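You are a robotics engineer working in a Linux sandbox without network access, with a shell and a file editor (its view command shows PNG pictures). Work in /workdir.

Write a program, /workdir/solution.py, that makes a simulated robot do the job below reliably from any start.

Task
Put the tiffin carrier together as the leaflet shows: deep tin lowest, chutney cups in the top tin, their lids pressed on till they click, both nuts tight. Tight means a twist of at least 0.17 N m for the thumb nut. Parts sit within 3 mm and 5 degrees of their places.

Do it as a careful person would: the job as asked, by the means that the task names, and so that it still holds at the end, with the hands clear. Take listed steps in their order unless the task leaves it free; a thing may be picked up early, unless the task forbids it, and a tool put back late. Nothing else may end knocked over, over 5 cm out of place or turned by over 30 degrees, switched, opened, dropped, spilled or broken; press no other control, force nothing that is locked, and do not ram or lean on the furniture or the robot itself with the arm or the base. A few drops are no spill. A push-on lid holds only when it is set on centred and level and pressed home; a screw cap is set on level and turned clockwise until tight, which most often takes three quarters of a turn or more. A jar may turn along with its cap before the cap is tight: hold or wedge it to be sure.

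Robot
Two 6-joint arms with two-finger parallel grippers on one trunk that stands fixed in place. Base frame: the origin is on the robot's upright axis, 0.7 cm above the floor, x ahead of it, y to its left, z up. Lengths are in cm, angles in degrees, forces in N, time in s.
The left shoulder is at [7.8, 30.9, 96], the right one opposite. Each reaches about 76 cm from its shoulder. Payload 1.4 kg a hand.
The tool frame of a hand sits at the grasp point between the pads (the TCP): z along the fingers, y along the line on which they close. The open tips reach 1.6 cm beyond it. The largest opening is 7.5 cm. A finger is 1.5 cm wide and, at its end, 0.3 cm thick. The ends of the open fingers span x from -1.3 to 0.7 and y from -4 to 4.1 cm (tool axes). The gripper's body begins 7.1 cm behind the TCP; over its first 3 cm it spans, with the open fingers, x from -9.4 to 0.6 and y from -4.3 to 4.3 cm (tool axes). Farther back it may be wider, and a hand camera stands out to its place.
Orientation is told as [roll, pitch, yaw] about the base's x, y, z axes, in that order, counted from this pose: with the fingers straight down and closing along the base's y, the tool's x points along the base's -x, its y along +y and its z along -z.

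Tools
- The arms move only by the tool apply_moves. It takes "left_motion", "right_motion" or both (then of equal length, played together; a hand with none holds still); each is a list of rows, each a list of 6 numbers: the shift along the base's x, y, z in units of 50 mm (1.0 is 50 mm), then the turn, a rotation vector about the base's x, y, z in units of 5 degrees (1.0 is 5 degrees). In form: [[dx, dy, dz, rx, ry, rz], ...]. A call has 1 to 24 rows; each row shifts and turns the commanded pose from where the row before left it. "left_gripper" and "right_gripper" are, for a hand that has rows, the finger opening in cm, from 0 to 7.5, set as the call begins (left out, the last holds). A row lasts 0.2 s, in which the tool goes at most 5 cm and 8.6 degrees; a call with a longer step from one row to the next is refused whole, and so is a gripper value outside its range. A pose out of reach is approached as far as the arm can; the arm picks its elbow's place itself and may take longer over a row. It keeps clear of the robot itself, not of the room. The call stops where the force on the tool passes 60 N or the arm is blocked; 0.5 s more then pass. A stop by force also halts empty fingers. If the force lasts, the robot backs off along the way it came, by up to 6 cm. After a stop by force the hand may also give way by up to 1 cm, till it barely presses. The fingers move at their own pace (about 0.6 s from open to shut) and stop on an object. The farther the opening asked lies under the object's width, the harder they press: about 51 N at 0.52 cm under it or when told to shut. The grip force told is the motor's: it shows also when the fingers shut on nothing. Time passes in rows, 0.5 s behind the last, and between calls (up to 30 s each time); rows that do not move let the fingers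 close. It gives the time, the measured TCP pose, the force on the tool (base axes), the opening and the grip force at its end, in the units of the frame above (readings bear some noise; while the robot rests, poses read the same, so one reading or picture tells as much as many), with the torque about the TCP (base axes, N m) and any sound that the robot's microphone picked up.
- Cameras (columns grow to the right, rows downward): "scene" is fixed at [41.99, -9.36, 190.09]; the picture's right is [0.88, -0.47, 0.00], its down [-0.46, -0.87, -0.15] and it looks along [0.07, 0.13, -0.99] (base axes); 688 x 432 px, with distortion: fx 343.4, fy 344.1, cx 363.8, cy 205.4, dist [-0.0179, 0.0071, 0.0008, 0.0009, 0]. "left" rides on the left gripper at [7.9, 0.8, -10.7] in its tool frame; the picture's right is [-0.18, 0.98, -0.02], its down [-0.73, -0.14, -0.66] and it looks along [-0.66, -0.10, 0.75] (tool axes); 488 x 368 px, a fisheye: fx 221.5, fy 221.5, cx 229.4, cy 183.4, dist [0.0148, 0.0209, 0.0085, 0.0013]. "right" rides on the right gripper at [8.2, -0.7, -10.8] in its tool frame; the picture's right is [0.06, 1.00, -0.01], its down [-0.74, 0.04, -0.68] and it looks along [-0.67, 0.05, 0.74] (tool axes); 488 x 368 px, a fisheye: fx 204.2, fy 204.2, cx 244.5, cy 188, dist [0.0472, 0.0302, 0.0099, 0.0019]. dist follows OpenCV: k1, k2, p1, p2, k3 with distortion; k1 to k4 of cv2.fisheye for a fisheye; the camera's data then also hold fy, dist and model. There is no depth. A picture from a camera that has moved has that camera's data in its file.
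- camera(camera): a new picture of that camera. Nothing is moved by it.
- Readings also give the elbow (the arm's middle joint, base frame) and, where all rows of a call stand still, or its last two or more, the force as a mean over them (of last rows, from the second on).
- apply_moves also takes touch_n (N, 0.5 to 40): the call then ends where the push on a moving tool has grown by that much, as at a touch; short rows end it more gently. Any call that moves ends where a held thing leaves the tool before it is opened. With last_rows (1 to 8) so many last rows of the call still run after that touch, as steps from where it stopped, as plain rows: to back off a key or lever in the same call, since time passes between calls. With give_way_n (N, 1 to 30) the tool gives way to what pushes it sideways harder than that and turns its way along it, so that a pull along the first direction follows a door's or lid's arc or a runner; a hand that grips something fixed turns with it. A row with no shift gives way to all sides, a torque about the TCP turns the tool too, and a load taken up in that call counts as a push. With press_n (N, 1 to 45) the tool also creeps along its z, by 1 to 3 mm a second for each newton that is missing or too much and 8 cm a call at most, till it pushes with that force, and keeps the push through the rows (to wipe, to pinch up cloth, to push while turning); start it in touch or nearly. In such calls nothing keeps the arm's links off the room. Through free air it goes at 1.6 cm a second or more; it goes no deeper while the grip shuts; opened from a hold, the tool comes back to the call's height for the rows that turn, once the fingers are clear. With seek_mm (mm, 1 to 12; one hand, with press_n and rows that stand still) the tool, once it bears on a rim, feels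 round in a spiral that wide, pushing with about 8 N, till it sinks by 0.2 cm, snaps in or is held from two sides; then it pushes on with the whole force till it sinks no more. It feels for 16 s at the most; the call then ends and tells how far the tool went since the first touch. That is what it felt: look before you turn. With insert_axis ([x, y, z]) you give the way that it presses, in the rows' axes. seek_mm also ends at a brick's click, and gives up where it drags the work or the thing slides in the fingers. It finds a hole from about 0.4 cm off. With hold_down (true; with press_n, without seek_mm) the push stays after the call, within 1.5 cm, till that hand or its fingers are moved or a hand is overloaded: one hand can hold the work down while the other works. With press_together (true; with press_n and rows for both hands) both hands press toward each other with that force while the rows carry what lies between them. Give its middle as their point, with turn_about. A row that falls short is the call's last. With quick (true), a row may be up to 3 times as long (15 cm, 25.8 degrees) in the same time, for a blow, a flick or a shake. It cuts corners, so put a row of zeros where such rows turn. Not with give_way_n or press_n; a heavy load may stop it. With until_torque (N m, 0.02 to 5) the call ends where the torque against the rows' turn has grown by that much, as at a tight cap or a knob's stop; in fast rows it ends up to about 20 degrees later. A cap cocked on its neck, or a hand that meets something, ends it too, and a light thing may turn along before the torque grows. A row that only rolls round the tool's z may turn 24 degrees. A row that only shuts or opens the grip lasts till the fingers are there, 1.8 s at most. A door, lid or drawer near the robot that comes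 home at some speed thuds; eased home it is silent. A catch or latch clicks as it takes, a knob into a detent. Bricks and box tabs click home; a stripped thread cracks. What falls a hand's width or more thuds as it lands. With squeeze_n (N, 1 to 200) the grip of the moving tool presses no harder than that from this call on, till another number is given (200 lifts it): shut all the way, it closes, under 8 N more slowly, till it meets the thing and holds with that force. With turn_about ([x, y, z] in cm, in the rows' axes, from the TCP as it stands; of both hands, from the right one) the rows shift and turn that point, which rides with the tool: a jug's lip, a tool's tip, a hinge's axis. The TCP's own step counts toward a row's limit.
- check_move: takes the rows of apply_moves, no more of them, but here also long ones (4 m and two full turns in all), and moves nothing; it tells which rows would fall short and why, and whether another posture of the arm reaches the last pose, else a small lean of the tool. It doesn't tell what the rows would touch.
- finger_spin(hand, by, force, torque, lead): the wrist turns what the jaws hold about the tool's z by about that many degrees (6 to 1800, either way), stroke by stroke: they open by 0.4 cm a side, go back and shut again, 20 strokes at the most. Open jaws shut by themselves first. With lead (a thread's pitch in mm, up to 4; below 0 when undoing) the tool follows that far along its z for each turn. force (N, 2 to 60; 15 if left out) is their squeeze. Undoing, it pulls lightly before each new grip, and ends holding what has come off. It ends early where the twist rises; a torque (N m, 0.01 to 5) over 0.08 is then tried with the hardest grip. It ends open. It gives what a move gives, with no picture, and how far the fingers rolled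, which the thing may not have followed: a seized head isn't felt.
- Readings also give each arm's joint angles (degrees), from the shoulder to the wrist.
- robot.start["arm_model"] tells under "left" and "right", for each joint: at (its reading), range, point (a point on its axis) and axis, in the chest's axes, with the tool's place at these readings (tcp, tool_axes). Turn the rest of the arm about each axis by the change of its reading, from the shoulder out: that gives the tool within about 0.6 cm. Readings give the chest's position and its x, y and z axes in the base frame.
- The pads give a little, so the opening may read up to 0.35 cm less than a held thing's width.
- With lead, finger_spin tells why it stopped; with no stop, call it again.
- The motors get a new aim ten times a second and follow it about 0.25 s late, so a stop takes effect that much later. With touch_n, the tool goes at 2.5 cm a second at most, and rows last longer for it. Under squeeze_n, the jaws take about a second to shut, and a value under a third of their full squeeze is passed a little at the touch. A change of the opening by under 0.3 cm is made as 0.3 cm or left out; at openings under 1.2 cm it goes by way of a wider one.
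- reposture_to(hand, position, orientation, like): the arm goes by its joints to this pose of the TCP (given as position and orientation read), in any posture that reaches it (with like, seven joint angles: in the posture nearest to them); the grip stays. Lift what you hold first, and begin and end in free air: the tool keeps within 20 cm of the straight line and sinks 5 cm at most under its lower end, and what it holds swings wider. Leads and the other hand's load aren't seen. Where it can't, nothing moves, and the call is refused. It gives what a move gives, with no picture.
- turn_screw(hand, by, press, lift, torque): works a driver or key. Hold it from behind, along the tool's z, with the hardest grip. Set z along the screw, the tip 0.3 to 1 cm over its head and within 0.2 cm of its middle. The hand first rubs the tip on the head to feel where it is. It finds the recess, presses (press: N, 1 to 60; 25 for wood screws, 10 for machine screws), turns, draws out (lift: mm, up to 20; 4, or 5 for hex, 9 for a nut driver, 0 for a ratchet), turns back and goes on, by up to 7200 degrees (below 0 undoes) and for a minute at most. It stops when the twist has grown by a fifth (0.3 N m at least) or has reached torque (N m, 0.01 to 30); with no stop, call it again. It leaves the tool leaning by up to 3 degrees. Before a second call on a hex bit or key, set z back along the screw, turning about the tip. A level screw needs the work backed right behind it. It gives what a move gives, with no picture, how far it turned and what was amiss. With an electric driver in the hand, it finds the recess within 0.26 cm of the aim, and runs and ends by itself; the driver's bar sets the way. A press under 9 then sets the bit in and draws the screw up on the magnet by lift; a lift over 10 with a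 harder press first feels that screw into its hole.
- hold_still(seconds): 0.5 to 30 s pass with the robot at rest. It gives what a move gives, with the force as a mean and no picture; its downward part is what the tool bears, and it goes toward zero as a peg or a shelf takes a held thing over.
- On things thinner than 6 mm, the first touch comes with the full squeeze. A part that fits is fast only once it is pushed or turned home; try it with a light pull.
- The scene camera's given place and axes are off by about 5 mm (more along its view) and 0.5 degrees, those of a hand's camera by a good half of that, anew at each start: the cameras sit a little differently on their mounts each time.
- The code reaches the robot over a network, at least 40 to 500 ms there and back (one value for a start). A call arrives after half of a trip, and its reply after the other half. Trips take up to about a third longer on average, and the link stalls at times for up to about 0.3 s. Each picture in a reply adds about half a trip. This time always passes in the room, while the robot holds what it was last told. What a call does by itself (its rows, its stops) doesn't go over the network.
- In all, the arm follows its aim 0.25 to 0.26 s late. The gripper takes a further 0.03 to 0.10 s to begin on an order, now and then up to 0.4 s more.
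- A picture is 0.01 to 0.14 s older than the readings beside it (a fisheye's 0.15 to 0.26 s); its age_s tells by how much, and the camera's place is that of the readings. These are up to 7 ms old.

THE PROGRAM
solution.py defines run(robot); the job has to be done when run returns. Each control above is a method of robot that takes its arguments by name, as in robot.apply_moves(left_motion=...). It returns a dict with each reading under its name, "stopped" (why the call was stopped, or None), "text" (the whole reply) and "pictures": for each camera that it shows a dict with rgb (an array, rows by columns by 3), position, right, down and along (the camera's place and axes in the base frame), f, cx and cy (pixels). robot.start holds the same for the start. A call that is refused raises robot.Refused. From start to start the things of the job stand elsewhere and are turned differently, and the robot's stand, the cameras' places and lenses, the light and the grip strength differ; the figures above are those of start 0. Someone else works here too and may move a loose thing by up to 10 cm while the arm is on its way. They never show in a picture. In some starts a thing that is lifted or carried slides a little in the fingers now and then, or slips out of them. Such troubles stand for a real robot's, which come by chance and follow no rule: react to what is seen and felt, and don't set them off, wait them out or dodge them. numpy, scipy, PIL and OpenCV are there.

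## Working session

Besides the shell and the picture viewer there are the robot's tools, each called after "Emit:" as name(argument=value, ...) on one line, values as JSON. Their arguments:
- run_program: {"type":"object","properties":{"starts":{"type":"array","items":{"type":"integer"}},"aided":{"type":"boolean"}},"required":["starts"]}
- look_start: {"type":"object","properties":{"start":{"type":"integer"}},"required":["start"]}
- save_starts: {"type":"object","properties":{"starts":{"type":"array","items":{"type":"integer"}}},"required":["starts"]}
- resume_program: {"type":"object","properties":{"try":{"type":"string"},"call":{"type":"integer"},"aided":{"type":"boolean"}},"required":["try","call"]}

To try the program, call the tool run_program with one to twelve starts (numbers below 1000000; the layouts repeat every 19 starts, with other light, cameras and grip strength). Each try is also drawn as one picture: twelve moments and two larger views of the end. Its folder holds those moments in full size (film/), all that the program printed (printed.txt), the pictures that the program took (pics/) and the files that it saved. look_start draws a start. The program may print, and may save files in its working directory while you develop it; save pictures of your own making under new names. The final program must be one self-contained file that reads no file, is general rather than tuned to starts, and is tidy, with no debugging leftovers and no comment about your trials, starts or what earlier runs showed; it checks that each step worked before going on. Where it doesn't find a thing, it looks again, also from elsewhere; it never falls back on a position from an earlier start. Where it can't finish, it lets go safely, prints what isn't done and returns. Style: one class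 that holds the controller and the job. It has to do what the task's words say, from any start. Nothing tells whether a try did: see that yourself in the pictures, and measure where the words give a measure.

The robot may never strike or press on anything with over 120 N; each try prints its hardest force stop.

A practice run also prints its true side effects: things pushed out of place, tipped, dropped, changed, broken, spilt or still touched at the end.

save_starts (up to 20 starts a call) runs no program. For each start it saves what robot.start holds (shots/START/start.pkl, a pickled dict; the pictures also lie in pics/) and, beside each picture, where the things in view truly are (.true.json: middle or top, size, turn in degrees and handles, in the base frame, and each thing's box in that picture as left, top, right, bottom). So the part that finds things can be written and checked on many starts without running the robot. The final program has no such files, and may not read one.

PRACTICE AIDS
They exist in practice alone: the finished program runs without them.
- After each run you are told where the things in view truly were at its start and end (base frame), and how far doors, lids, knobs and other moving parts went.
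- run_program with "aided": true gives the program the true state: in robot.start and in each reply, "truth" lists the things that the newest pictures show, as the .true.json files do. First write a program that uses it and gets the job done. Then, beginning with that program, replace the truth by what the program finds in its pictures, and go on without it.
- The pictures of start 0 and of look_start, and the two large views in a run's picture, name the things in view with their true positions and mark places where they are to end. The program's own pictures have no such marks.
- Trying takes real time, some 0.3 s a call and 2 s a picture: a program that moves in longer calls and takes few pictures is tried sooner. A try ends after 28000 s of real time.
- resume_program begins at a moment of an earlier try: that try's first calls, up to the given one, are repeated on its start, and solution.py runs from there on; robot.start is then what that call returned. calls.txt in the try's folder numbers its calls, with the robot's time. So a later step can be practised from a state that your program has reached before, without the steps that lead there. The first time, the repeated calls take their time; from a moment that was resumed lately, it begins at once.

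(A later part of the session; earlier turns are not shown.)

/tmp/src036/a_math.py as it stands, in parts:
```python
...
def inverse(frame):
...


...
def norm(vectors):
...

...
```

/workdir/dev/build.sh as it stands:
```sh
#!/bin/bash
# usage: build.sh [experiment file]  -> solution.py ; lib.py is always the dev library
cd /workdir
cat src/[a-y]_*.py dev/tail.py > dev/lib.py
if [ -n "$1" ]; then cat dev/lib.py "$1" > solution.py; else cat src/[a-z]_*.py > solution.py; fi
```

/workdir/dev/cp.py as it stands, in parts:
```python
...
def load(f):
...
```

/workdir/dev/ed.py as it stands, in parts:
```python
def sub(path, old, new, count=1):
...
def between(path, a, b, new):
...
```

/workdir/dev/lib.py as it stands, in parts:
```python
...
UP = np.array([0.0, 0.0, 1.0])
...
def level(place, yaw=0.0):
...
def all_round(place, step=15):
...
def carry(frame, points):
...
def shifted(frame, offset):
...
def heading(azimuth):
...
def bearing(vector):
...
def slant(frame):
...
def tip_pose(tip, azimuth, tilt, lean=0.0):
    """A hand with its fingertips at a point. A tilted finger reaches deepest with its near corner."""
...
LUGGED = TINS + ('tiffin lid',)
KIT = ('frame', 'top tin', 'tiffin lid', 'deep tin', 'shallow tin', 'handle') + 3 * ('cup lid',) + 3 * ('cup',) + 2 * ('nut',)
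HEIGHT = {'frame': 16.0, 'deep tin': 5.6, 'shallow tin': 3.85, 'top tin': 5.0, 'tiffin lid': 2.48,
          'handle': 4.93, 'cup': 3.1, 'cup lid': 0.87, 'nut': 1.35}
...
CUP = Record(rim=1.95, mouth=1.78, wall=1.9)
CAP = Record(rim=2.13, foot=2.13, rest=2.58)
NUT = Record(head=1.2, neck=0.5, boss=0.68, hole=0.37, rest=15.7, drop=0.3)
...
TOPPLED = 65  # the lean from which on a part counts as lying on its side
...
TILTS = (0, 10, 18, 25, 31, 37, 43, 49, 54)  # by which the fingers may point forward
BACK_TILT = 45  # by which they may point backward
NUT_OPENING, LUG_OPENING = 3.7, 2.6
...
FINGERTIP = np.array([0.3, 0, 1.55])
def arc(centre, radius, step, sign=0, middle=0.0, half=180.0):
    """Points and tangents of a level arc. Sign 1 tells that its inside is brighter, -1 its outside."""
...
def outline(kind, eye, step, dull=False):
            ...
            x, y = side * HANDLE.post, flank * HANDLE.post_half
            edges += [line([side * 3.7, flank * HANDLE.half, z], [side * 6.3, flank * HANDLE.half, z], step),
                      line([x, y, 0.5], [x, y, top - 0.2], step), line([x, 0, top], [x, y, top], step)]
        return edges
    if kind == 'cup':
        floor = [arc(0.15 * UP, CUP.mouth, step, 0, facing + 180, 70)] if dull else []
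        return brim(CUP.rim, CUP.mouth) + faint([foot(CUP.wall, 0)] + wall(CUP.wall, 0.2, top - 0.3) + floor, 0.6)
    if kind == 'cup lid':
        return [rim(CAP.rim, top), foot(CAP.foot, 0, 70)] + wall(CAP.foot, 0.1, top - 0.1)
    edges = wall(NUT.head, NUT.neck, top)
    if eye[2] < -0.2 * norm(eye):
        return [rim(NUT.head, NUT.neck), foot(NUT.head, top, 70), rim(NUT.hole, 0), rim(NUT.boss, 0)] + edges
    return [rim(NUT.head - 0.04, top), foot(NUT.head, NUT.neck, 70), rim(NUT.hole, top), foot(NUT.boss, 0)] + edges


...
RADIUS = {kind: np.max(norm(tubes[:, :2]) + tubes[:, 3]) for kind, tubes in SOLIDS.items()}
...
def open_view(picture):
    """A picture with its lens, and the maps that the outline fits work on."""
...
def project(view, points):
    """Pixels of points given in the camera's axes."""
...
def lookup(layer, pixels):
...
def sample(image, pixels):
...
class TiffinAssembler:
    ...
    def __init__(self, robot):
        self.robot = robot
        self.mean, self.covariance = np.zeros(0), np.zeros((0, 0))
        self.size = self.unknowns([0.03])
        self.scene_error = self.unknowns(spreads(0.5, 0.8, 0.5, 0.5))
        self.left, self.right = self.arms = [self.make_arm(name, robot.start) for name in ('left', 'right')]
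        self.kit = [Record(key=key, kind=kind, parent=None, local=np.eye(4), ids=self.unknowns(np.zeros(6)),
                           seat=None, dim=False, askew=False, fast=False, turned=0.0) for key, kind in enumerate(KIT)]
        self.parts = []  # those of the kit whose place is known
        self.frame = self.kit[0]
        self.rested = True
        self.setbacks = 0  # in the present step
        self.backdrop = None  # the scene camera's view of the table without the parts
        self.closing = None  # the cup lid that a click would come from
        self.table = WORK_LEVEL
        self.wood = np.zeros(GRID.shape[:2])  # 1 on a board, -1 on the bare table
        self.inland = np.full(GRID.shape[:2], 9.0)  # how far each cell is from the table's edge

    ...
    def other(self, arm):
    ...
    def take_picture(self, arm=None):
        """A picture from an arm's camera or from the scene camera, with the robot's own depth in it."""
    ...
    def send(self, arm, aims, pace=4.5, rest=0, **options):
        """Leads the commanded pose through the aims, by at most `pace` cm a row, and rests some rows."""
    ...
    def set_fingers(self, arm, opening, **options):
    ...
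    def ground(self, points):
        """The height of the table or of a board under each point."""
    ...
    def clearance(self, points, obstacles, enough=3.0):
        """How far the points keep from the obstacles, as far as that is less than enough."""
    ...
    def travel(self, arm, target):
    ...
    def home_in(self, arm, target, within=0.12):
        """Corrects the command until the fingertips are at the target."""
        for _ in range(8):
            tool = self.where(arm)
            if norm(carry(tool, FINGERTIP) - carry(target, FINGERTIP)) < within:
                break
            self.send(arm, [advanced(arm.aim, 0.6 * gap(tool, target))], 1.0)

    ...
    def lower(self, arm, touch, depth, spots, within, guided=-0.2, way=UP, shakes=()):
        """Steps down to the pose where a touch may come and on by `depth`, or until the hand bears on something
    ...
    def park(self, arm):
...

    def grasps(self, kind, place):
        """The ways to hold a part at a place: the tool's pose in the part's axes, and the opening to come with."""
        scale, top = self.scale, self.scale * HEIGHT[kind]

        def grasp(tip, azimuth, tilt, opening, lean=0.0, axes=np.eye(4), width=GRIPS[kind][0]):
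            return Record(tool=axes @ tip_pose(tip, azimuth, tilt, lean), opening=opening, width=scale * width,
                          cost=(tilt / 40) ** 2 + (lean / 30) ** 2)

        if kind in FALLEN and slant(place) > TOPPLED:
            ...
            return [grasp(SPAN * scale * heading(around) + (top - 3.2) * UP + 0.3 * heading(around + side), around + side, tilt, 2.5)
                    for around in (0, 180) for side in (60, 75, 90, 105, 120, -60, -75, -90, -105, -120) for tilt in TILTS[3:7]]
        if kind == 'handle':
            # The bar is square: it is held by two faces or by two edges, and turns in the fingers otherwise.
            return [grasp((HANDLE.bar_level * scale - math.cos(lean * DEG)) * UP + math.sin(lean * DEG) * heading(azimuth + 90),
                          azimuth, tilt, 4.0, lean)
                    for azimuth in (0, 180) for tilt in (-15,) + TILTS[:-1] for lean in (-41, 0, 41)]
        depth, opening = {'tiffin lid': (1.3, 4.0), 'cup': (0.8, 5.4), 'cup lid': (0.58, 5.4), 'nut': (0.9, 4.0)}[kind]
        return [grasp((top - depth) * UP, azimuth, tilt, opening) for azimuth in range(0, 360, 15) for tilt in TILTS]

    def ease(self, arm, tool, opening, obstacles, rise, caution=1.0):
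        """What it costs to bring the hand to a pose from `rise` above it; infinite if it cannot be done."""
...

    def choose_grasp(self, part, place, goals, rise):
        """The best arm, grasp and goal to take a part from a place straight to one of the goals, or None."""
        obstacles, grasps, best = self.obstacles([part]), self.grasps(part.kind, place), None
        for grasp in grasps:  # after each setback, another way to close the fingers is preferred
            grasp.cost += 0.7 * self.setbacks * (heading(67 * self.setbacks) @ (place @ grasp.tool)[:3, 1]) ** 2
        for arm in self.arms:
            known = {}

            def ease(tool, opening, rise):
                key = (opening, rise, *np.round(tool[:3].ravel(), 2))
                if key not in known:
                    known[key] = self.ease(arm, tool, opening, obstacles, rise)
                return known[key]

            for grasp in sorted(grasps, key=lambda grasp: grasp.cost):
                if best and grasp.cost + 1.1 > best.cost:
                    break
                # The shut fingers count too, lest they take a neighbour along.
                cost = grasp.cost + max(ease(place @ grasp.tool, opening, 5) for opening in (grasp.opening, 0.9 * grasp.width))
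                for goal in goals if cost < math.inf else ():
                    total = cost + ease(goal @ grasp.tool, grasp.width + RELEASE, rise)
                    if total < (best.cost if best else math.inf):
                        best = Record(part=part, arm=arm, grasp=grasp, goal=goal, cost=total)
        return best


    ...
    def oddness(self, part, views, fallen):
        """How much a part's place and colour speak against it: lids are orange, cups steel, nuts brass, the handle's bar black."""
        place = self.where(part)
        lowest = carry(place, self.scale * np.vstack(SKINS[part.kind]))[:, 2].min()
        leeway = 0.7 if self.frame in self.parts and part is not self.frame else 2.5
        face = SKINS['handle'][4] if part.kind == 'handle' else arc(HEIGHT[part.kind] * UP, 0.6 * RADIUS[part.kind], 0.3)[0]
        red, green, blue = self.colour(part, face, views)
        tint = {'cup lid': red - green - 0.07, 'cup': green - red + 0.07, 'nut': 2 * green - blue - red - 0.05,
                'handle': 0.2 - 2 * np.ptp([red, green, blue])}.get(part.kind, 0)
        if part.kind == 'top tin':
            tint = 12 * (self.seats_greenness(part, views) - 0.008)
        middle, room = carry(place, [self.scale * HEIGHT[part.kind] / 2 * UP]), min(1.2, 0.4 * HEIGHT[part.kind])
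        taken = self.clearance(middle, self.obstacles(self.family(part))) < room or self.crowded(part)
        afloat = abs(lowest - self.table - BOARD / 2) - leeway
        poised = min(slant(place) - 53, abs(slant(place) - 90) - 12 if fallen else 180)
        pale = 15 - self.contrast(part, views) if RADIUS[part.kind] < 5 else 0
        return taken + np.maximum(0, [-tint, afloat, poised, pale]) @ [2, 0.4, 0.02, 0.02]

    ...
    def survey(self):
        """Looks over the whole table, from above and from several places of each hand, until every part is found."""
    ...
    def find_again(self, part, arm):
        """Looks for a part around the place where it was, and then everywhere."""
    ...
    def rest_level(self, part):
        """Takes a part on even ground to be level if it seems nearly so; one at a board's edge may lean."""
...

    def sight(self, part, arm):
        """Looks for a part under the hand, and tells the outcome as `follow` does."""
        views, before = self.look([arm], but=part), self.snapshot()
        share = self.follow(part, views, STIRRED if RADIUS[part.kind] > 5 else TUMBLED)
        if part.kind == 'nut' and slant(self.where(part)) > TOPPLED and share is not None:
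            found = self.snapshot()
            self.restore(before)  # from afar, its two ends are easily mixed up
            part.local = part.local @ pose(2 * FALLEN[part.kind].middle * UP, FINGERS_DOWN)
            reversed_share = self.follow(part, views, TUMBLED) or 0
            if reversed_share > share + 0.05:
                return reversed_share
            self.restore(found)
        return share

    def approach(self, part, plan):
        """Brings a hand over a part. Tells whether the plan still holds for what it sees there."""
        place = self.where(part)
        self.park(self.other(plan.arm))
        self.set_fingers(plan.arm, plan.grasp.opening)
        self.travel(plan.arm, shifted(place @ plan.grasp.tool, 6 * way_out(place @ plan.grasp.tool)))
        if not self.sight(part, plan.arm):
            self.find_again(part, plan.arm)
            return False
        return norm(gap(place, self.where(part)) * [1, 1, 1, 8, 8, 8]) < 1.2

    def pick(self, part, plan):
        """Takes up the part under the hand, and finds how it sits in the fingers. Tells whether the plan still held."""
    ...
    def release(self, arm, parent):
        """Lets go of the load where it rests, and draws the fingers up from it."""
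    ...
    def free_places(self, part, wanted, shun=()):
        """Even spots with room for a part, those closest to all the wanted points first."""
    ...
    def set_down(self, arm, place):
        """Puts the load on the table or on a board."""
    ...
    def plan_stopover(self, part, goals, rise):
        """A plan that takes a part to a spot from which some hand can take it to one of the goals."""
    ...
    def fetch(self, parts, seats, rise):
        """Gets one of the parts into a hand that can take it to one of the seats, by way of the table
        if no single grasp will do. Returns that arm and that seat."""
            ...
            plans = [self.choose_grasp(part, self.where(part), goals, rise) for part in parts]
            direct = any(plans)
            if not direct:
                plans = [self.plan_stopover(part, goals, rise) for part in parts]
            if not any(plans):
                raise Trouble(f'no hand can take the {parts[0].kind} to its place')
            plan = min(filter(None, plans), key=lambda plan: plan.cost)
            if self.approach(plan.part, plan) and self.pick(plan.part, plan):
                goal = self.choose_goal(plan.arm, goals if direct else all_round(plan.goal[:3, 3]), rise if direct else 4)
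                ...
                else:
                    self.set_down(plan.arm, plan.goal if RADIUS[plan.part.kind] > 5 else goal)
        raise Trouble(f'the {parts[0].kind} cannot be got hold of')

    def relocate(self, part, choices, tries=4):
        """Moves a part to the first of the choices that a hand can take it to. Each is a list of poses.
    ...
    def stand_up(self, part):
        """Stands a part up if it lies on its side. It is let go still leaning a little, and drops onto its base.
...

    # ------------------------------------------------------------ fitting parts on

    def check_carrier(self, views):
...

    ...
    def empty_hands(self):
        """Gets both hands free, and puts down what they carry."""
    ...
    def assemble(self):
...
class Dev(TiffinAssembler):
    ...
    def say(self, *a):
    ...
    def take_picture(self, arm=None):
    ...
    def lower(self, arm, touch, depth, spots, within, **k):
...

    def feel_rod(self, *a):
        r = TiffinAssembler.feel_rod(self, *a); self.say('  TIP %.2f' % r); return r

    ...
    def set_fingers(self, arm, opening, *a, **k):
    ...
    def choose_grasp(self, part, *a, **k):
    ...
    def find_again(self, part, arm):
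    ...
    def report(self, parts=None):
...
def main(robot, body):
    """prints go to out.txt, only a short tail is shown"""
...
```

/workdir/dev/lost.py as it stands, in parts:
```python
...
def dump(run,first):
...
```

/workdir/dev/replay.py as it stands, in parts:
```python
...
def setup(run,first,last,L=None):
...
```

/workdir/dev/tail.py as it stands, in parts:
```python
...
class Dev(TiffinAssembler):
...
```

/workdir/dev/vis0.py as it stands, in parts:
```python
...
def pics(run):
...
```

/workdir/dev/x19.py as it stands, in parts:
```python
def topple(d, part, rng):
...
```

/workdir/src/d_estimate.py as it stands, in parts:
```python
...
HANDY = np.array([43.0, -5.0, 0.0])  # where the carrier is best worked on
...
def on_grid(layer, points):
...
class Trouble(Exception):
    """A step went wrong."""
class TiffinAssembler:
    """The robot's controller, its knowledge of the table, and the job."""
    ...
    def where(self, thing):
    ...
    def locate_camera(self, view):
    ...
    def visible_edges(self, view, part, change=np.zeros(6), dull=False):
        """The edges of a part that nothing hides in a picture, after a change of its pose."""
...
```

```bash
cd /workdir/dev; ls libs; mkdir -p /workdir/sights; cat > t99.py <<'EOF'
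"""dumps every sight() of a cup lid / nut on the table, light-weight"""
import sys,re,pickle,numpy as np
from replay import *
run=sys.argv[1]; txt=open(f'/workdir/runs/{run}/out.txt').read()
firsts=[int(a) for a in re.findall(r'\[(\d+)\] STEP \d+ close_cup',txt)]
out=[]
for first in firsts:
    L,d=setup(run,first,first+(3000 if len(sys.argv)>2 and first==firsts[-1] else 28)); L.Dev.say=lambda *a:None
    old=L.TiffinAssembler.follow
    def follow(self,part,views,slacks,*a):
        r=old(self,part,views,slacks,*a)
        if part.kind=='cup lid' and part.parent is None and len(views)==1 and r:
            v=views[0]; T=self.where(part); tr=min([t for t in self.robot.log[v.i][2]['truth'] if t['name']=='cup lid'],key=lambda t:np.linalg.norm(t['centre']-T[:3,3]))
            self.visible_edges(v,part)
            out.append((run,v.i,self.robot.pics[v.i],list(self.robot.log[v.i][2]['pictures'].values())[0],L.inverse(self.locate_camera(v)[0])@T,self.scale,np.packbits(v.clear),tr['tilt']))
        return r
    L.Dev.follow=follow
    try: d.assemble()
    except Done: pass
    except AssertionError as e: print(run,'diverged',e)
pickle.dump(out,open(f'/workdir/sights/{run}.pkl','wb')); print(run,len(out))
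EOF
mkdir -p /tmp/rp; cd /tmp/rp; (OMP_NUM_THREADS=1 PYTHONPATH=/workdir/dev timeout 1500 python /workdir/dev/t99.py 039_start153 all > /tmp/rp/a.txt 2>&1 &); (for r in /workdir/runs/03[3689]_*; do b=$(basename $r); [ $b = 039_start153 ] || OMP_NUM_THREADS=1 PYTHONPATH=/workdir/dev timeout 200 python /workdir/dev/t99.py $b 2>&1 | tail -1; done > /tmp/rp/b.txt 2>&1 &) ; sed -n 140,200p /workdir/dev/tail.py; cat /workdir/dev/x17.py; sed -n 1,110p /workdir/src/a_math.py
```

```text
lib028.py
lib029.py
lib030.py
lib031.py
lib032.py
lib033.py
lib034.py
lib035.py
lib036.py
lib037.py
lib038.py
lib039.py
        self.count = getattr(self, 'count', 0) + 1
        if self.stage is not None and self.count <= int(self.stage): return True
        if self.count > getattr(self, 'last', 99): return True
        self.say('STEP', self.count, getattr(step, 'func', step).__name__, [getattr(a, 'name', getattr(a, 'kind', a)) for a in getattr(step, 'args', ())], 't=%.0f' % [e[2]['time_s'] for e in self.robot.log if 'time_s' in e[2]][-1])
        r = TiffinAssembler.attempt(self, step)
        if r: self.checkpoint('%02d' % self.count)
        return r

    def find(self, kind):
        return [p for p in self.parts if p.kind == kind]

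    def report(self, parts=None):
        for p in (parts or self.parts) if self.robot.truth else ():
            T = self.where(p); c = carry(T, [0, 0, HEIGHT[p.kind] * self.scale / 2])
            ts = [t for t in self.robot.truth if KIND.get(t['name']) == p.kind]
            if not ts: continue
            t = min(ts, key=lambda t: norm(c - t['centre']))
            self.say('%-11s' % p.kind, 'true', t['centre'], t['yaw'], t['tilt'], 'err', c - t['centre'], 'yaw %.1f tilt %.1f' % (wrapped(bearing(T[:3, 0]) - t['yaw'], 180), slant(T)))


def main(robot, body):
    """prints go to out.txt, only a short tail is shown"""
    import io, contextlib
    r = Proxy(robot); buf = io.StringIO(); t = time.time()
    with contextlib.redirect_stdout(buf):
        if robot.start['time_s'] > 1:
            import glob
            def off(f): return sum(norm(a.reading[:3, 3] - r.start[a.name + '_position']) for a in pickle.load(open(f, 'rb'))['arms'])
            f = min(sorted(glob.glob('/workdir/runs/*/cp_*.pkl'))[-400:], key=off)
            d = Dev.__new__(Dev); vars(d).update(pickle.load(open(f, 'rb'))); d.robot = r; d.stage = f.split('cp_')[1][:-4]; d.say('resumed', f, off(f))
            for a in d.arms: d.read_arm(a, r.start); a.travelled = False
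            d.closing = None; d.setbacks = 0; d.backdrop = getattr(d, 'backdrop', None)
            for p in d.kit: p.dim = False
        else: d = Dev(r)
        try: body(d)
        except Exception: traceback.print_exc(file=buf)
        d.flush(0); d.say('real %.0f s, cpu %.0f s' % (time.time() - t, time.process_time()))
    open('out.txt', 'w').write(buf.getvalue()); print(buf.getvalue()[-150:])
    pickle.dump(r.log, open('log.pkl', 'wb'))


def run(robot):
    main(robot, lambda d: d.assemble())
"""Put a tiffin carrier together with two arms.

One Gaussian estimate holds the arms' errors, the cameras' places and the pose of every part. Each
picture improves it by fitting the parts' outlines. Grasps and paths are planned on that estimate,
and every step is checked by eye or by feel before the next one begins.
Lengths are in cm. Angles are in degrees, except in twists, which are in radians.
"""
import itertools
import math
from functools import partial
from types import SimpleNamespace as Record

import cv2
import numpy as np
from scipy.spatial.transform import Rotation

DEG = math.pi / 180
UP = np.array([0.0, 0.0, 1.0])
FINGERS_DOWN = np.diag([-1.0, 1.0, -1.0])


# ---------------------------------------------------------------- poses

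def turn(vector):
    return cv2.Rodrigues(np.array(vector, float))[0]


def turn_vector(rotation):
    return Rotation.from_matrix(rotation).as_rotvec()


def pose(place=(0, 0, 0), rotation=None):
    result = np.eye(4)
    result[:3, 3] = place
    if rotation is not None:
        result[:3, :3] = rotation
    return result


def level(place, yaw=0.0):
    return pose(place, turn(UP * yaw * DEG))


def all_round(place, step=15):
    return [level(place, yaw) for yaw in np.arange(0, 360, step)]


def nudge(twist):
    return pose(twist[:3], turn(twist[3:6]))


def inverse(frame):
    return pose(-frame[:3, 3] @ frame[:3, :3], frame[:3, :3].T)


def carry(frame, points):
    return np.asarray(points) @ frame[:3, :3].T + frame[:3, 3]


def shifted(frame, offset):
    return pose(frame[:3, 3] + offset, frame[:3, :3])


def gap(start, end):
    """The shift and the turn, both in base axes, that lead from one pose to another."""
    return np.r_[end[:3, 3] - start[:3, 3], turn_vector(end[:3, :3] @ start[:3, :3].T)]


def advanced(frame, step):
    return pose(frame[:3, 3] + step[:3], turn(step[3:]) @ frame[:3, :3])


def adjoint(frame):
    """Maps a twist in the frame's own axes to a twist about the base's origin."""
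    rotation = frame[:3, :3]
    result = np.zeros((6, 6))
    result[:3, :3] = result[3:, 3:] = rotation
    result[:3, 3:] = np.cross(frame[:3, 3], rotation.T).T
    return result


def norm(vectors):
    return np.linalg.norm(vectors, axis=-1)


def unit(vectors):
    return vectors / (norm(vectors)[..., None] + 1e-12)


def heading(azimuth):
    azimuth = np.asarray(azimuth) * DEG
    return np.stack([np.cos(azimuth), np.sin(azimuth), 0 * azimuth], -1)


def bearing(vector):
    return math.degrees(math.atan2(vector[1], vector[0]))


def wrapped(angle, period=360):
    return (angle + period / 2) % period - period / 2


def slant(frame):
    return math.degrees(math.acos(min(1.0, max(-1.0, frame[2, 2]))))


def hand_pose(place, azimuth, tilt, lean=0.0):
    """A hand that faces the azimuth, its fingers tilted forward and leaning to the left."""
    return pose(place, turn(UP * azimuth * DEG) @ turn([lean * DEG, 0, 0])
                @ turn([0, -tilt * DEG, 0]) @ FINGERS_DOWN)
```

```bash
cd /workdir; sed -n 110,191p src/a_math.py; cat dev/ed.py; cat /tmp/rp/a.txt; cat /tmp/rp/b.txt | tr '\n' ';'
```

```text
                @ turn([0, -tilt * DEG, 0]) @ FINGERS_DOWN)


def tip_pose(tip, azimuth, tilt, lean=0.0):
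    """A hand with its fingertips at a point. A tilted finger reaches deepest with its near corner."""
    return hand_pose(tip, azimuth, tilt, lean) @ pose([-min(FINGER_BACK, 0.1 + tilt / 45), 0, -FINGERTIP[2]])


def way_out(tool):
    """The way up along the pads' faces, as the shift for 1 cm of height. Fingers that tilt back leave lengthwise."""
    way = UP - tool[2, 1] * tool[:3, 1] - max(0.0, tool[2, 0]) * tool[:3, 0]
    return way / way[2]


# ---------------------------------------------------------------- arm kinematics

def forward(arm, angles):
    """The tool's pose at these joint angles, and a point and a direction of each joint's axis."""
    frame, points, axes = np.eye(4), [], []
    for point, axis, angle in zip(arm.points, arm.axes, angles - arm.at):
        point, axis = carry(frame, point), frame[:3, :3] @ axis
        rotation = turn(axis * angle * DEG)
        frame = pose(point - rotation @ point, rotation) @ frame
        points.append(point)
        axes.append(axis)
    return frame @ arm.tool_at, np.array(points), np.array(axes)


def measure_links(arm):
    """Reads the link lengths off the arm's model, in a posture that lays them all in one plane."""
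    tool, points, axes = forward(arm, np.array([0.0, 0, 90, 90, 90, 0]))
    forearm = points[3] - points[2]
    arm.foot, arm.shoulder, arm.mirror = points[0], points[1], np.sign(axes[0, 2])
    arm.upper, arm.lower = norm(points[2] - points[1]), norm(forearm)
    arm.crook = math.atan2(forearm[2], forearm[0])
    arm.drop = points[3, 2] - points[4, 2]
    arm.wrist = carry(inverse(tool), [points[5, 0], points[5, 1], points[4, 2]])


def joint_angles(arm, tool):
    """The joint angles for a tool pose, and how many degrees the elbow is from stretching out."""
    wrist = carry(tool, arm.wrist)
    swing = bearing(wrist - arm.foot)
    local = turn(UP * -swing * DEG) @ tool[:3, :3]
    pitch = math.atan2(local[0, 2], local[2, 2]) % (2 * math.pi)
    yaw = math.asin(min(1.0, max(-1.0, local[1, 2])))
    out = norm((wrist - arm.foot)[:2]) - (arm.shoulder - arm.foot)[0] - arm.drop * math.sin(pitch)
    rise = wrist[2] - arm.shoulder[2] - arm.drop * math.cos(pitch)
    cosine = (out ** 2 + rise ** 2 - arm.upper ** 2 - arm.lower ** 2) / (2 * arm.upper * arm.lower)
    bend = math.acos(min(1.0, max(-1.0, cosine)))
    lift = math.atan2(out, rise) - math.atan2(arm.lower * math.sin(bend), arm.upper + arm.lower * math.cos(bend))
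    hinge = np.array([math.cos(pitch), 0, -math.sin(pitch)])
    roll = math.atan2(-hinge @ local[:, 1], hinge @ local[:, 0])
    elbow = bend + arm.crook
    angles = np.array([swing * DEG * arm.mirror, lift, elbow, pitch - lift - elbow,
                       math.pi / 2 - yaw * arm.mirror, roll * arm.mirror]) / DEG
    return angles, bend / DEG - 18 - 500 * max(0.0, cosine - 1)


def lead(arm, angles, force, point):
    """How far the command has to lead the soft arm for it to exert this force at a point."""
    tool, points, axes = forward(arm, angles)
    torques = np.sum(np.cross(point - points, force) * axes, 1) / 100
    return gap(tool, forward(arm, angles + torques / STIFFNESS / DEG)[0])


def strain(step):
    """A lead of the command, as a share of the most that is asked of an arm."""
    return max(norm(step[:3]) / 21.5, norm(step[3:]) / DEG / 37)


def error_terms(angles, tool, points, axes):
    """What each joint's error may consist of: an offset, a wave over its turn, and sag."""
    weight = np.cross((tool[:3, 3] + points[5]) / 2 - points, -UP) / 50
    return np.hstack([np.diag(term) for term in (np.ones(6), np.sin(angles * DEG), np.cos(angles * DEG),
                                                 np.sum(weight * axes, 1))])


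STIFFNESS = np.array([80, 80, 80, 10, 10, 10])  # of the joints, in N m a radian
ERROR_SPREADS = [0.1, 0.2, 0.2, 2.5, 0.8, 2.0] + 2 * [0.15, 0.2, 0.15, 0.2, 0.7, 0.2] + [0, 0.4, 0.4, 1.6, 1.0, 0]


def sub(path, old, new, count=1):
    path='/workdir/'+(path if '/' in path else 'src/'+path+'.py'); s=open(path).read()
    assert s.count(old)>=1, (path, old)
    open(path,'w').write(s.replace(old,new) if count==0 else s.replace(old,new,count))
def between(path, a, b, new):
    path='/workdir/'+(path if '/' in path else 'src/'+path+'.py'); s=open(path).read(); i=s.index(a); j=s.index(b,i+1) if b else len(s)
    open(path,'w').write(s[:i]+new+s[j:])
Traceback (most recent call last):
  File "/workdir/dev/t99.py", line 3, in <module>
    from replay import *
  File "/workdir/dev/replay.py", line 2, in <module>
    import sys,re,glob,pickle,importlib,os,cv2,copy
ModuleNotFoundError: No module named 'cv2'
ModuleNotFoundError: No module named 'cv2';ModuleNotFoundError: No module named 'cv2';ModuleNotFoundError: No module named 'cv2';ModuleNotFoundError: No module named 'cv2';ModuleNotFoundError: No module named 'cv2';ModuleNotFoundError: No module named 'cv2';ModuleNotFoundError: No module named 'cv2';ModuleNotFoundError: No module named 'cv2';ModuleNotFoundError: No module named 'cv2';ModuleNotFoundError: No module named 'cv2';ModuleNotFoundError: No module named 'cv2';ModuleNotFoundError: No module named 'cv2';ModuleNotFoundError: No module named 'cv2';ModuleNotFoundError: No module named 'cv2';ModuleNotFoundError: No module named 'cv2';ModuleNotFoundError: No module named 'cv2';ModuleNotFoundError: No module named 'cv2';ModuleNotFoundError: No module named 'cv2';ModuleNotFoundError: No module named 'cv2';ModuleNotFoundError: No module named 'cv2';ModuleNotFoundError: No module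 named 'cv2';ModuleNotFoundError: No module named 'cv2';ModuleNotFoundError: No module named 'cv2';ModuleNotFoundError: No module named 'cv2';ModuleNotFoundError: No module named 'cv2';ModuleNotFoundError: No module named 'cv2';ModuleNotFoundError: No module named 'cv2';ModuleNotFoundError: No module named 'cv2';ModuleNotFoundError: No module named 'cv2';ModuleNotFoundError: No module named 'cv2';ModuleNotFoundError: No module named 'cv2';ModuleNotFoundError: No module named 'cv2';ModuleNotFoundError: No module named 'cv2';ModuleNotFoundError: No module named 'cv2';ModuleNotFoundError: No module named 'cv2';ModuleNotFoundError: No module named 'cv2';ModuleNotFoundError: No module named 'cv2';ModuleNotFoundError: No module named 'cv2';ModuleNotFoundError: No module named 'cv2';ModuleNotFoundError: No module named 'cv2';ModuleNotFoundError: No module named 'cv2';ModuleNotFoundError: No module named 'cv2';ModuleNotFoundError: No module named 'cv2';
```

```bash
cd /tmp/rp; (OMP_NUM_THREADS=1 timeout 1500 python /workdir/dev/t99.py 039_start153 all > /tmp/rp/a.txt 2>&1 &); (for r in /workdir/runs/03[3689]_*; do b=$(basename $r); [ $b = 039_start153 ] || OMP_NUM_THREADS=1 timeout 200 python /workdir/dev/t99.py $b 2>&1 | tail -1; done > /tmp/rp/b.txt 2>&1 &) ; cd /workdir; cp -r src /workdir/dev/src039; cat > dev/e.py <<'EOF'
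from ed import *
# grasps restricted by tilt; deeper grip on the knob
sub('f_grasp','def grasps(self, kind, place):','def grasps(self, kind, place):')
sub('f_grasp','''            return Record(tool=axes @ tip_pose(tip, azimuth, tilt, lean), opening=opening, width=scale * width,
''','''            return Record(tool=axes @ tip_pose(tip, azimuth, tilt, lean), opening=opening, width=scale * width, tilt=tilt,
''')
sub('f_grasp','''        return [grasp((top - depth) * UP, azimuth, tilt, opening) for azimuth in range(0, 360, 15) for tilt in TILTS]
''','''        return [grasp((top - depth) * UP + (kind == 'tiffin lid') * tilt / 110 * heading(azimuth), azimuth, tilt, opening)
                for azimuth in range(0, 360, 15) for tilt in TILTS]
''')
sub('f_grasp','''    def choose_grasp(self, part, place, goals, rise):
        """The best arm, grasp and goal to take a part from a place straight to one of the goals, or None."""
        obstacles, grasps, best = self.obstacles([part]), self.grasps(part.kind, place), None
''','''    def choose_grasp(self, part, place, goals, rise, least_tilt=-90):
        """The best arm, grasp and goal to take a part from a place straight to one of the goals, or None."""
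        obstacles, best = self.obstacles([part]), None
        grasps = [grasp for grasp in self.grasps(part.kind, place) if grasp.tilt >= least_tilt]
''')
sub('b_shapes','''BACK_TILT = 45 ''','''FLAT_TILT = 49  # from which on the hand's camera is hardly above what is held
BACK_TILT = 45 ''')
sub('h_handle','''        for _ in range(8):
            for part in parts:
                self.stand_up(part)
''','''        regrasped = False
        for _ in range(8):
            for part in parts:
                self.stand_up(part)
''')
sub('h_handle','''            direct = any(plans)
            if not direct:
                plans = [self.plan_stopover(part, goals, rise) for part in parts]
            if not any(plans):
                raise Trouble(f'no hand can take the {parts[0].kind} to its place')
            plan = min(filter(None, plans), key=lambda plan: plan.cost)
''','''            # A hand that lies flat sees the lugs too poorly to thread them well.
            good = [plan for plan in plans if plan and (plan.grasp.tilt < FLAT_TILT or regrasped or plan.part.kind not in LUGGED)]
            stopovers = [self.plan_stopover(part, goals, rise) for part in parts if not good]
            direct = not any(stopovers)
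            plan = min(filter(None, plans if direct else stopovers), key=lambda plan: plan.cost, default=None)
            if plan is None:
                raise Trouble(f'no hand can take the {parts[0].kind} to its place')
''')
sub('h_handle','''                    self.set_down(plan.arm, plan.goal if RADIUS[plan.part.kind] > 5 else goal)
''','''                    self.set_down(plan.arm, plan.goal if RADIUS[plan.part.kind] > 5 else goal)
                    regrasped = True
''')
sub('h_handle','''    # ------------------------------------------------------------ fitting parts on
''','''    def topple(self, arm):
        """Stands the held cup lid on its edge, as far as the hand can turn it. Dragged on in a light grip,
        it swings farther in the fingers, and when let go it drops onto its other face."""
        lid, options = arm.load, []
        obstacles, radius = self.obstacles([lid]), self.scale * CAP.rim
        for place, azimuth in itertools.product(self.free_places(lid, [arm.foot + [40, 0, 0]]), range(0, 360, 15)):
            tool, drag = tip_pose(place + radius * UP, azimuth, 3 - BACK_TILT), -2.6 * heading(azimuth) - 0.5 * UP
            cost = sum(self.ease(arm, each, 5.4, obstacles, 4) for each in (tool, shifted(tool, drag)))
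            room = min(self.clearance(np.array([place]), obstacles, 9), on_grid(self.inland, place))
            options.append(Record(cost=cost + 20 / room, tool=tool, drag=drag))
        best = min(options, key=lambda option: option.cost, default=Record(cost=math.inf))
        if best.cost == math.inf:
            raise Trouble('there is no room to turn a cup lid over')
        self.travel(arm, shifted(best.tool, 4 * UP))
        self.lower(arm, best.tool, 1.2, [FINGERTIP], 0.3)
        self.set_fingers(arm, 0, squeeze_n=5)
        self.send(arm, [shifted(arm.aim, best.drag)], 0.3)
        self.release(arm, None)
        self.find_again(lid, arm)

    def turn_over(self, lid):
        """Turns over a cup lid that lies on its back. Where a flat hand has no room, it is first put elsewhere."""
        plan = self.choose_grasp(lid, self.where(lid), [self.where(lid)], 4, FLAT_TILT)
        if plan is None:
            self.relocate(lid, [all_round(place) for place in self.free_places(lid, [HANDY])
                                if self.choose_grasp(lid, level(place), [level(place)], 4, FLAT_TILT)], 1)
        elif self.approach(lid, plan) and self.pick(lid, plan):
            self.topple(plan.arm)

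    # ------------------------------------------------------------ fitting parts on
''')
EOF
cd dev; python e.py; sleep 100; cat /tmp/rp/a.txt; cat /tmp/rp/b.txt | tr '\n' ';'; cat x17.py
```

```text
033_start100 6;033_start101 0;033_start103 6;033_start104 6;033_start105 6;033_start106 2;033_start108 6;033_start110 6;033_start111 6;033_start112 6;033_start95 5;036_start113 6;036_start114 6;036_start115 6;

def run(robot):
    main(robot, lambda d: d.assemble())
```

```bash
cat /tmp/rp/a.txt; cat /tmp/rp/b.txt | tr '\n' ';'; pgrep -af t99; cd /workdir; diff -r dev/src039 src | head -20
```

```text
Setback: stopped in row 13 (right hand): the held thing left the tool; the commanded pose is now the measured one
Setback: the cup lid does not go into its place
Setback: the cup lid does not go into its place
Setback: the cup lid does not go into its place
Setback: the cup lid does not go into its place
Setback: the cup lid does not go into its place
Setback: the cup lid does not go into its place
Setback: a cup lid does not click
Setback: the cup lid does not go into its place
Not done: lid of cup 3, tiffin lid, handle, left nut, right nut, tightening the left nut, tightening the right nut, the last check
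039_start153 25
033_start100 6;033_start101 0;033_start103 6;033_start104 6;033_start105 6;033_start106 2;033_start108 6;033_start110 6;033_start111 6;033_start112 6;033_start95 5;036_start113 6;036_start114 6;036_start115 6;036_start116 5;036_start117 6;036_start118 6;036_start121 6;036_start126 0;036_start128 6;036_start130 6;036_start131 6;038_start133 6;038_start134 6;038_start135 6;038_start136 6;038_start137 6;038_start138 6;038_start139 6;038_start140 6;038_start141 4;038_start142 6;038_start143 6;039_start144 6;039_start145 6;039_start146 6;039_start147 6;039_start148 6;039_start149 6;039_start150 6;039_start151 6;039_start152 6;039_start160 6;diff -r dev/src039/b_shapes.py src/b_shapes.py
36a37
> FLAT_TILT = 49  # from which on the hand's camera is hardly above what is held
diff -r dev/src039/f_grasp.py src/f_grasp.py
8c8
<             return Record(tool=axes @ tip_pose(tip, azimuth, tilt, lean), opening=opening, width=scale * width,
---
>             return Record(tool=axes @ tip_pose(tip, azimuth, tilt, lean), opening=opening, width=scale * width, tilt=tilt,
32c32,33
<         return [grasp((top - depth) * UP, azimuth, tilt, opening) for azimuth in range(0, 360, 15) for tilt in TILTS]
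---
>         return [grasp((top - depth) * UP + (kind == 'tiffin lid') * tilt / 110 * heading(azimuth), azimuth, tilt, opening)
>                 for azimuth in range(0, 360, 15) for tilt in TILTS]
45c46
<     def choose_grasp(self, part, place, goals, rise):
---
>     def choose_grasp(self, part, place, goals, rise, least_tilt=-90):
47c48,49
<         obstacles, grasps, best = self.obstacles([part]), self.grasps(part.kind, place), None
---
```

```bash
cd /workdir/dev; cat > t100.py <<'EOF'
from lib import *
import glob,sys
D=[e for f in sorted(glob.glob('/workdir/sights/*.pkl')) for e in pickle.load(open(f,'rb'))]
P=[]
radii=np.arange(0.6,2.3,0.1)
for run,i,png,pic,frame,scale,clear,tilt in D:
    v=open_view({**pic,'rgb':cv2.imread(png)[...,::-1].copy()})
    eye=inverse(frame)[:3,3]/scale
    prof=[np.median(sample(v.smooth,project(v,carry(frame,scale*arc(0.87*UP,r,0.1,0,bearing(eye)+180,35)[0]))[None]).sum(-1)) for r in radii]
    P.append((run,i,tilt,math.degrees(math.asin((eye[2]-.87)/norm(eye))),norm(eye),np.array(prof)))
pickle.dump(P,open('/tmp/prof.pkl','wb'))
np.set_printoptions(linewidth=200)
print(radii)
for p in P:
    if p[2]>90: print(p[1],'el %d d %d'%p[3:5],(100*p[5]/p[5][:4].mean()).astype(int))
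U=np.array([p[5]/p[5][:4].mean() for p in P if p[2]<90]); print(len(U))
for q in (0,2,50,98,100): print(q,(100*np.percentile(U,q,axis=0)).astype(int))
def dip(x):
    x=x[:16]; return np.min(x/np.minimum(np.maximum.accumulate(x),np.maximum.accumulate(x[::-1])[::-1]))
print('upturned',np.round([dip(p[5]) for p in P if p[2]>90],2))
S=sorted((dip(p[5]),p[0],p[1],int(p[3])) for p in P if p[2]<90)
print([('%.2f'%s[0],)+s[1:] for s in S[:12]])
EOF
OMP_NUM_THREADS=1 python t100.py 2>&1 | tail -40
```

```text
[0.6 0.7 0.8 0.9 1.  1.1 1.2 1.3 1.4 1.5 1.6 1.7 1.8 1.9 2.  2.1 2.2]
991 el 22 d 16 [114 105  95  84  72  66  64  64  64  65  65  65  68  71  79  90 101]
1001 el 12 d 15 [ 99  99 100 100 100 101 103 105 107 113 120 129 136 148 158 170 180]
1343 el 10 d 15 [ 94  98 101 104 113 126 140 158 176 193 211 228 243 253 261 270 278]
1383 el 60 d 20 [101 100  99  98  96  95  92  88  85  82  78  69  58  55  67  84  95]
1392 el 56 d 18 [101 100  99  98  95  93  89  85  82  79  74  63  50  43  53  74  91]
1744 el 55 d 17 [102 100  99  97  95  92  88  85  83  80  76  67  55  47  50  69  90]
1784 el 59 d 20 [101 100  99  97  95  92  89  86  83  81  76  67  55  50  59  76  88]
1794 el 55 d 17 [101 101  99  96  93  89  85  82  79  75  70  61  53  51  61  81  99]
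2151 el 54 d 18 [102 100  99  97  95  92  89  85  82  79  76  69  56  46  48  65  86]
2191 el 44 d 19 [102 101  99  96  92  88  83  79  74  67  57  47  43  43  52  68  85]
2200 el 38 d 17 [105 101  98  94  91  87  83  77  69  58  49  44  40  41  48  60  77]
2556 el 40 d 17 [104 102  98  94  91  88  86  81  74  64  53  43  39  40  48  62  79]
2597 el 40 d 18 [102 100  99  97  95  93  89  83  74  63  53  47  45  48  60  75  89]
2605 el 33 d 16 [103 100  98  96  92  86  76  65  56  51  49  49  50  56  65  80  94]
2952 el 25 d 16 [119 107  93  78  64  56  51  51  51  52  56  62  69  82  98 107 111]
2992 el 61 d 20 [101 100  99  98  95  92  88  84  81  79  76  71  62  56  61  75  88]
3001 el 56 d 18 [102 101  98  97  94  89  85  80  77  73  69  62  52  46  52  70  90]
3381 el 58 d 18 [102 101  99  97  94  91  89  85  82  79  75  69  58  47  49  67  84]
3421 el 47 d 20 [103 101  99  96  92  88  85  82  79  75  67  57  45  40  45  59  76]
3430 el 43 d 17 [103 101  99  95  92  89  87  85  81  74  64  51  41  37  43  55  73]
3970 el 27 d 16 [107 103  99  90  78  64  53  46  42  42  42  44  48  55  63  75  88]
242
0 [99 99 97 93 89 86 82 80 81 82 82 81 82 85 89 72 46]
2 [99 99 97 94 90 87 84 83 83 85 86 89 93 95 94 84 63]
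50 [102 100  99  97  95  93  92  91  91  92  95  98 102 105 105 102  98]
98 [105 101 100  99  99  99  99  99  99  99 100 104 111 116 121 124 129]
100 [106 102 100 100 100 101 101 101 101 102 103 106 114 121 125 136 149]
upturned [0.71 1.   1.   0.66 0.59 0.68 0.66 0.63 0.71 0.63 0.67 0.62 0.6  0.62 0.48 0.74 0.67 0.71 0.67 0.69 0.56]
[('0.77', '038_start134', 1439, 37), ('0.77', '038_start134', 1333, 32), ('0.77', '039_start147', 770, 44), ('0.77', '036_start115', 939, 39), ('0.78', '038_start134', 1430, 45), ('0.78', '036_start115', 850, 34), ('0.79', '038_start139', 883, 29), ('0.79', '038_start133', 817, 33), ('0.79', '036_start114', 832, 35), ('0.79', '039_start151', 787, 28), ('0.80', '038_start133', 715, 43), ('0.80', '038_start134', 1323, 41)]
```

```bash
cd /workdir/dev; cat > e.py <<'EOF'
from ed import *
sub('h_handle','''    def sight(self, part, arm):''','''    def hollow(self, lid, view):
        """Tells whether a cup lid shows the shaded inside of its skirt, as it does when it lies on its back."""
        frame = inverse(self.locate_camera(view)[0]) @ self.where(lid)
        eye = inverse(frame)[:3, 3]
        skirt, middle = (np.median(lookup(view.smooth, project(view, carry(frame, self.scale * points))).sum(1))
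                         for points in (arc(z * UP, radius, 0.1, 0, bearing(-eye), 35)[0]
                                        for radius, z in ((CAP.mouth, 0.58), (0.6, HEIGHT[lid.kind]))))
        return skirt < 0.72 * middle if eye[2] > 0.4 * norm(eye) else lid.upturned

    def sight(self, part, arm):''')
sub('h_handle','''        if part.kind == 'nut' and slant(self.where(part)) > TOPPLED and share is not None:''','''        if part.kind == 'cup lid' and part.parent is None and share:
            part.upturned = self.hollow(part, views[0])
        if part.kind == 'nut' and slant(self.where(part)) > TOPPLED and share is not None:''')
sub('h_handle','''        place = self.where(part)
        self.park(self.other(plan.arm))''','''        place, upturned = self.where(part), part.upturned
        self.park(self.other(plan.arm))''')
sub('h_handle','''[1, 1, 1, 8, 8, 8]) < 1.2''','''[1, 1, 1, 8, 8, 8]) < 1.2 and part.upturned == upturned''')
sub('h_handle','''                self.stand_up(part)
''','''                self.turn_over(part)
                self.stand_up(part)
''')
between('h_handle','''    def turn_over(self, lid):''','''    # ------------------------------------------------------------ fitting parts on''','''    def turn_over(self, part):
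        """Turns a part over if it lies on its back. Where a flat hand has no room, it is first put elsewhere."""
        for _ in range(6):
            if not part.upturned:
                return
            self.rest_level(part)
            plan = self.choose_grasp(part, self.where(part), [self.where(part)], 4, FLAT_TILT)
            if plan is None:
                self.relocate(part, (all_round(place) for place in self.free_places(part, [HANDY])
                                     if self.choose_grasp(part, level(place), [level(place)], 4, FLAT_TILT)), 1)
            elif self.approach(part, plan) and self.pick(part, plan):
                self.topple(plan.arm)
        raise Trouble(f'the {part.kind} cannot be turned over')

''')
sub('h_handle','''        self.lower(arm, best.tool, 1.2, [FINGERTIP], 0.3)
''','''        self.lower(arm, best.tool, 1.2, [FINGERTIP], 0.3)
        lid.upturned = False
''')
sub('b_shapes','CAP = Record(rim=2.13, foot=2.13, rest=2.58)','CAP = Record(rim=2.13, mouth=1.97, rest=2.58)')
sub('b_shapes','CAP.foot','CAP.rim',0)
sub('d_estimate','seat=None, dim=False, askew=False, fast=False, turned=0.0) for key, kind in enumerate(KIT)]','seat=None, dim=False, upturned=False, askew=False, fast=False, turned=0.0)\n                    for key, kind in enumerate(KIT)]')
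sub('dev/tail.py','p.dim = False','p.dim = p.upturned = False')
sub('dev/tail.py','''    def feel_rod(self, *a):''','''    def hollow(self, *a):
        r = TiffinAssembler.hollow(self, *a)
        if r: self.say('HOLLOW')
        return r

    def feel_rod(self, *a):''')
EOF
python e.py; cat > x18.py <<'EOF'


def run(robot):
    def body(d):
        lid = [p for p in d.kit if p.kind == 'cup lid' and p.parent is None][0]
        def peek(tag, arm):
            d.take_picture(arm); d.say(tag, 'tip z %.2f' % (carry(d.where(arm), FINGERTIP)[2] - d.ground(d.where(arm)[:3, 3])), 'w', arm.width, arm.grip, arm.force); d.report([lid])
        sf, rl = Dev.set_fingers, Dev.release
        def set_fingers(self, arm, opening, **k):
            if k.get('squeeze_n') == 5: peek('ON EDGE', arm)
            sf(self, arm, opening, **k)
        def release(self, arm, parent):
            peek('DRAGGED', arm); rl(self, arm, parent); peek('LET GO', arm)
        Dev.set_fingers, Dev.release = set_fingers, release
        for n in range(5):
            try:
                lid.upturned = True
                h = Dev.hollow
                Dev.hollow = lambda self, *a: (d.say('hollow', h(self, *a)), True)[1]
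                d.turn_over(lid)
            except Trouble as t:
                print('Setback', t); d.empty_hands(); d.survey()
            Dev.hollow = h
            d.say('RESULT'); d.report([lid])
    main(robot, body)
EOF
cd /workdir; bash dev/build.sh dev/x18.py; cp dev/lib.py dev/libs/lib040.py; cd dev; cat > t101.py <<'EOF'
from lib import *
import glob
D=[e for f in sorted(glob.glob('/workdir/sights/*.pkl')) for e in pickle.load(open(f,'rb'))]
R=[]
for run,i,png,pic,frame,scale,clear,tilt in D:
    view=open_view({**pic,'rgb':cv2.imread(png)[...,::-1].copy()})
    eye=inverse(frame)[:3,3]
    skirt, middle = (np.median(lookup(view.smooth, project(view, carry(frame, scale * points))).sum(1))
                         for points in (arc(z * UP, radius, 0.1, 0, bearing(-eye), 35)[0]
                                        for radius, z in ((CAP.mouth, 0.58), (0.6, .87))))
    R.append((tilt>90,skirt/middle,eye[2]/norm(eye)))
R=np.array(R); print(R[R[:,0]>0][:,1:].T); u=R[R[:,0]==0]; print(u[np.argsort(u[:,1])[:10],1:].T)
EOF
OMP_NUM_THREADS=1 python t101.py 2>&1 | tail; grep CHECKPOINT ../runs/039_start153/out.txt | tail -2; sed -n 985,990p ../runs/039_start153/calls.txt | cut -c1-120
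```

```text
[[0.57 1.   1.   0.57 0.52 0.6  0.56 0.55 0.62 0.49 0.47 0.49 0.5  0.49 0.46 0.61 0.55 0.59 0.57 0.53 0.42]
 [0.44 0.27 0.24 0.91 0.88 0.88 0.9  0.88 0.86 0.75 0.67 0.7  0.7  0.6  0.49 0.92 0.88 0.9  0.78 0.74 0.51]]
[[0.81 0.81 0.81 0.81 0.82 0.82 0.83 0.84 0.84 0.85]
 [0.7  0.61 0.54 0.75 0.53 0.55 0.51 0.68 0.53 0.54]]
[987] CHECKPOINT 10
[3973] CHECKPOINT 12
985 995.6 s apply_moves
986 997.7 s apply_moves
987 998.5 s apply_moves
988 1000.3 s apply_moves
989 1003.6 s apply_moves
990 1004.3 s apply_moves
```

Emit:
resume_program(try="039_start153", call=987, aided=true)

```text
start 153: the program ran to its end; ended at 1405 s after 340 calls; force stops 0; side effects: none; picture: runs/040_start153/film.png
truly, at the start (base frame, cm): tiffin frame middle [59.0, -10.8, 81.7], turned -91.0 degrees; deep tiffin tin middle [52.9, 6.2, 77.3], turned 41.0 degrees; shallow tiffin tin middle [55.2, 23.2, 76.4], turned 164.0 degrees; top tiffin tin middle [69.1, 5.9, 77.0], turned -54.0 degrees; tiffin lid middle [74.4, 24.2, 75.7], turned 174.0 degrees; tiffin handle middle [45.9, -35.9, 76.9], turned -71.0 degrees; chutney cup middle [68.9, -47.7, 75.2], turned 124.0 degrees; chutney cup middle [43.8, -18.1, 75.2], turned 96.0 degrees; chutney cup middle [40.5, -29.7, 75.6], turned 105.0 degrees; cup lid middle [43.7, -10.7, 74.0], turned -135.0 degrees; cup lid middle [53.6, -30.5, 74.9], turned -15.0 degrees; cup lid middle [36.6, -40.6, 74.0], turned 179.0 degrees; thumb nut middle [52.8, -39.8, 75.1], turned 148.0 degrees; thumb nut middle [57.5, -28.1, 75.1], turned -51.0 degrees; cup board middle [54.5, -33.3, 74.0], turned -99.0 degrees; tin board middle [62.4, 15.1, 74.0], turned -99.0 degrees
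truly, at the end (base frame, cm): tiffin frame middle [49.1, -11.5, 81.7], turned -104.0 degrees; deep tiffin tin middle [49.2, -11.5, 77.4], turned 76.0 degrees; shallow tiffin tin middle [49.1, -11.5, 81.8], turned 77.0 degrees; top tiffin tin middle [49.1, -11.5, 85.8], turned -104.0 degrees; tiffin lid middle [74.4, 24.2, 75.7], turned 174.0 degrees; tiffin handle middle [45.9, -35.9, 76.9], turned -71.0 degrees; chutney cup middle [50.0, -14.4, 85.5], turned 79.0 degrees; chutney cup middle [51.2, -9.1, 85.5], turned 121.0 degrees; chutney cup middle [45.9, -10.6, 85.5], turned 78.0 degrees; cup lid middle [51.2, -9.1, 87.0], turned 166.0 degrees; cup lid middle [44.4, -50.9, 75.8], turned 134.0 degrees; cup lid middle [45.9, -10.6, 87.0], turned -172.0 degrees; thumb nut middle [52.8, -39.9, 75.1], turned 147.0 degrees; thumb nut middle [57.5, -28.2, 75.1], turned -51.0 degrees
truly, parts that move: brown carton back wall turns from 90 (shut) to 0 (open) degrees: 178 at the start, 178 to 178 on the way, 178 at the end; brown carton left bottom flap turns from 90 (shut) to 0 (open) degrees: 0 at the start, 0 to 0 on the way, 0 at the end; brown carton back bottom flap turns from 90 (shut) to 0 (open) degrees: 0 at the start, 0 to 0 on the way, 0 at the end
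not found: ' + ', '.join(part.kind for part in self.kit if part not in self.parts))
<run_path>.Trouble: not found: cup lid
[340] real 454 s, cpu 67 s
```

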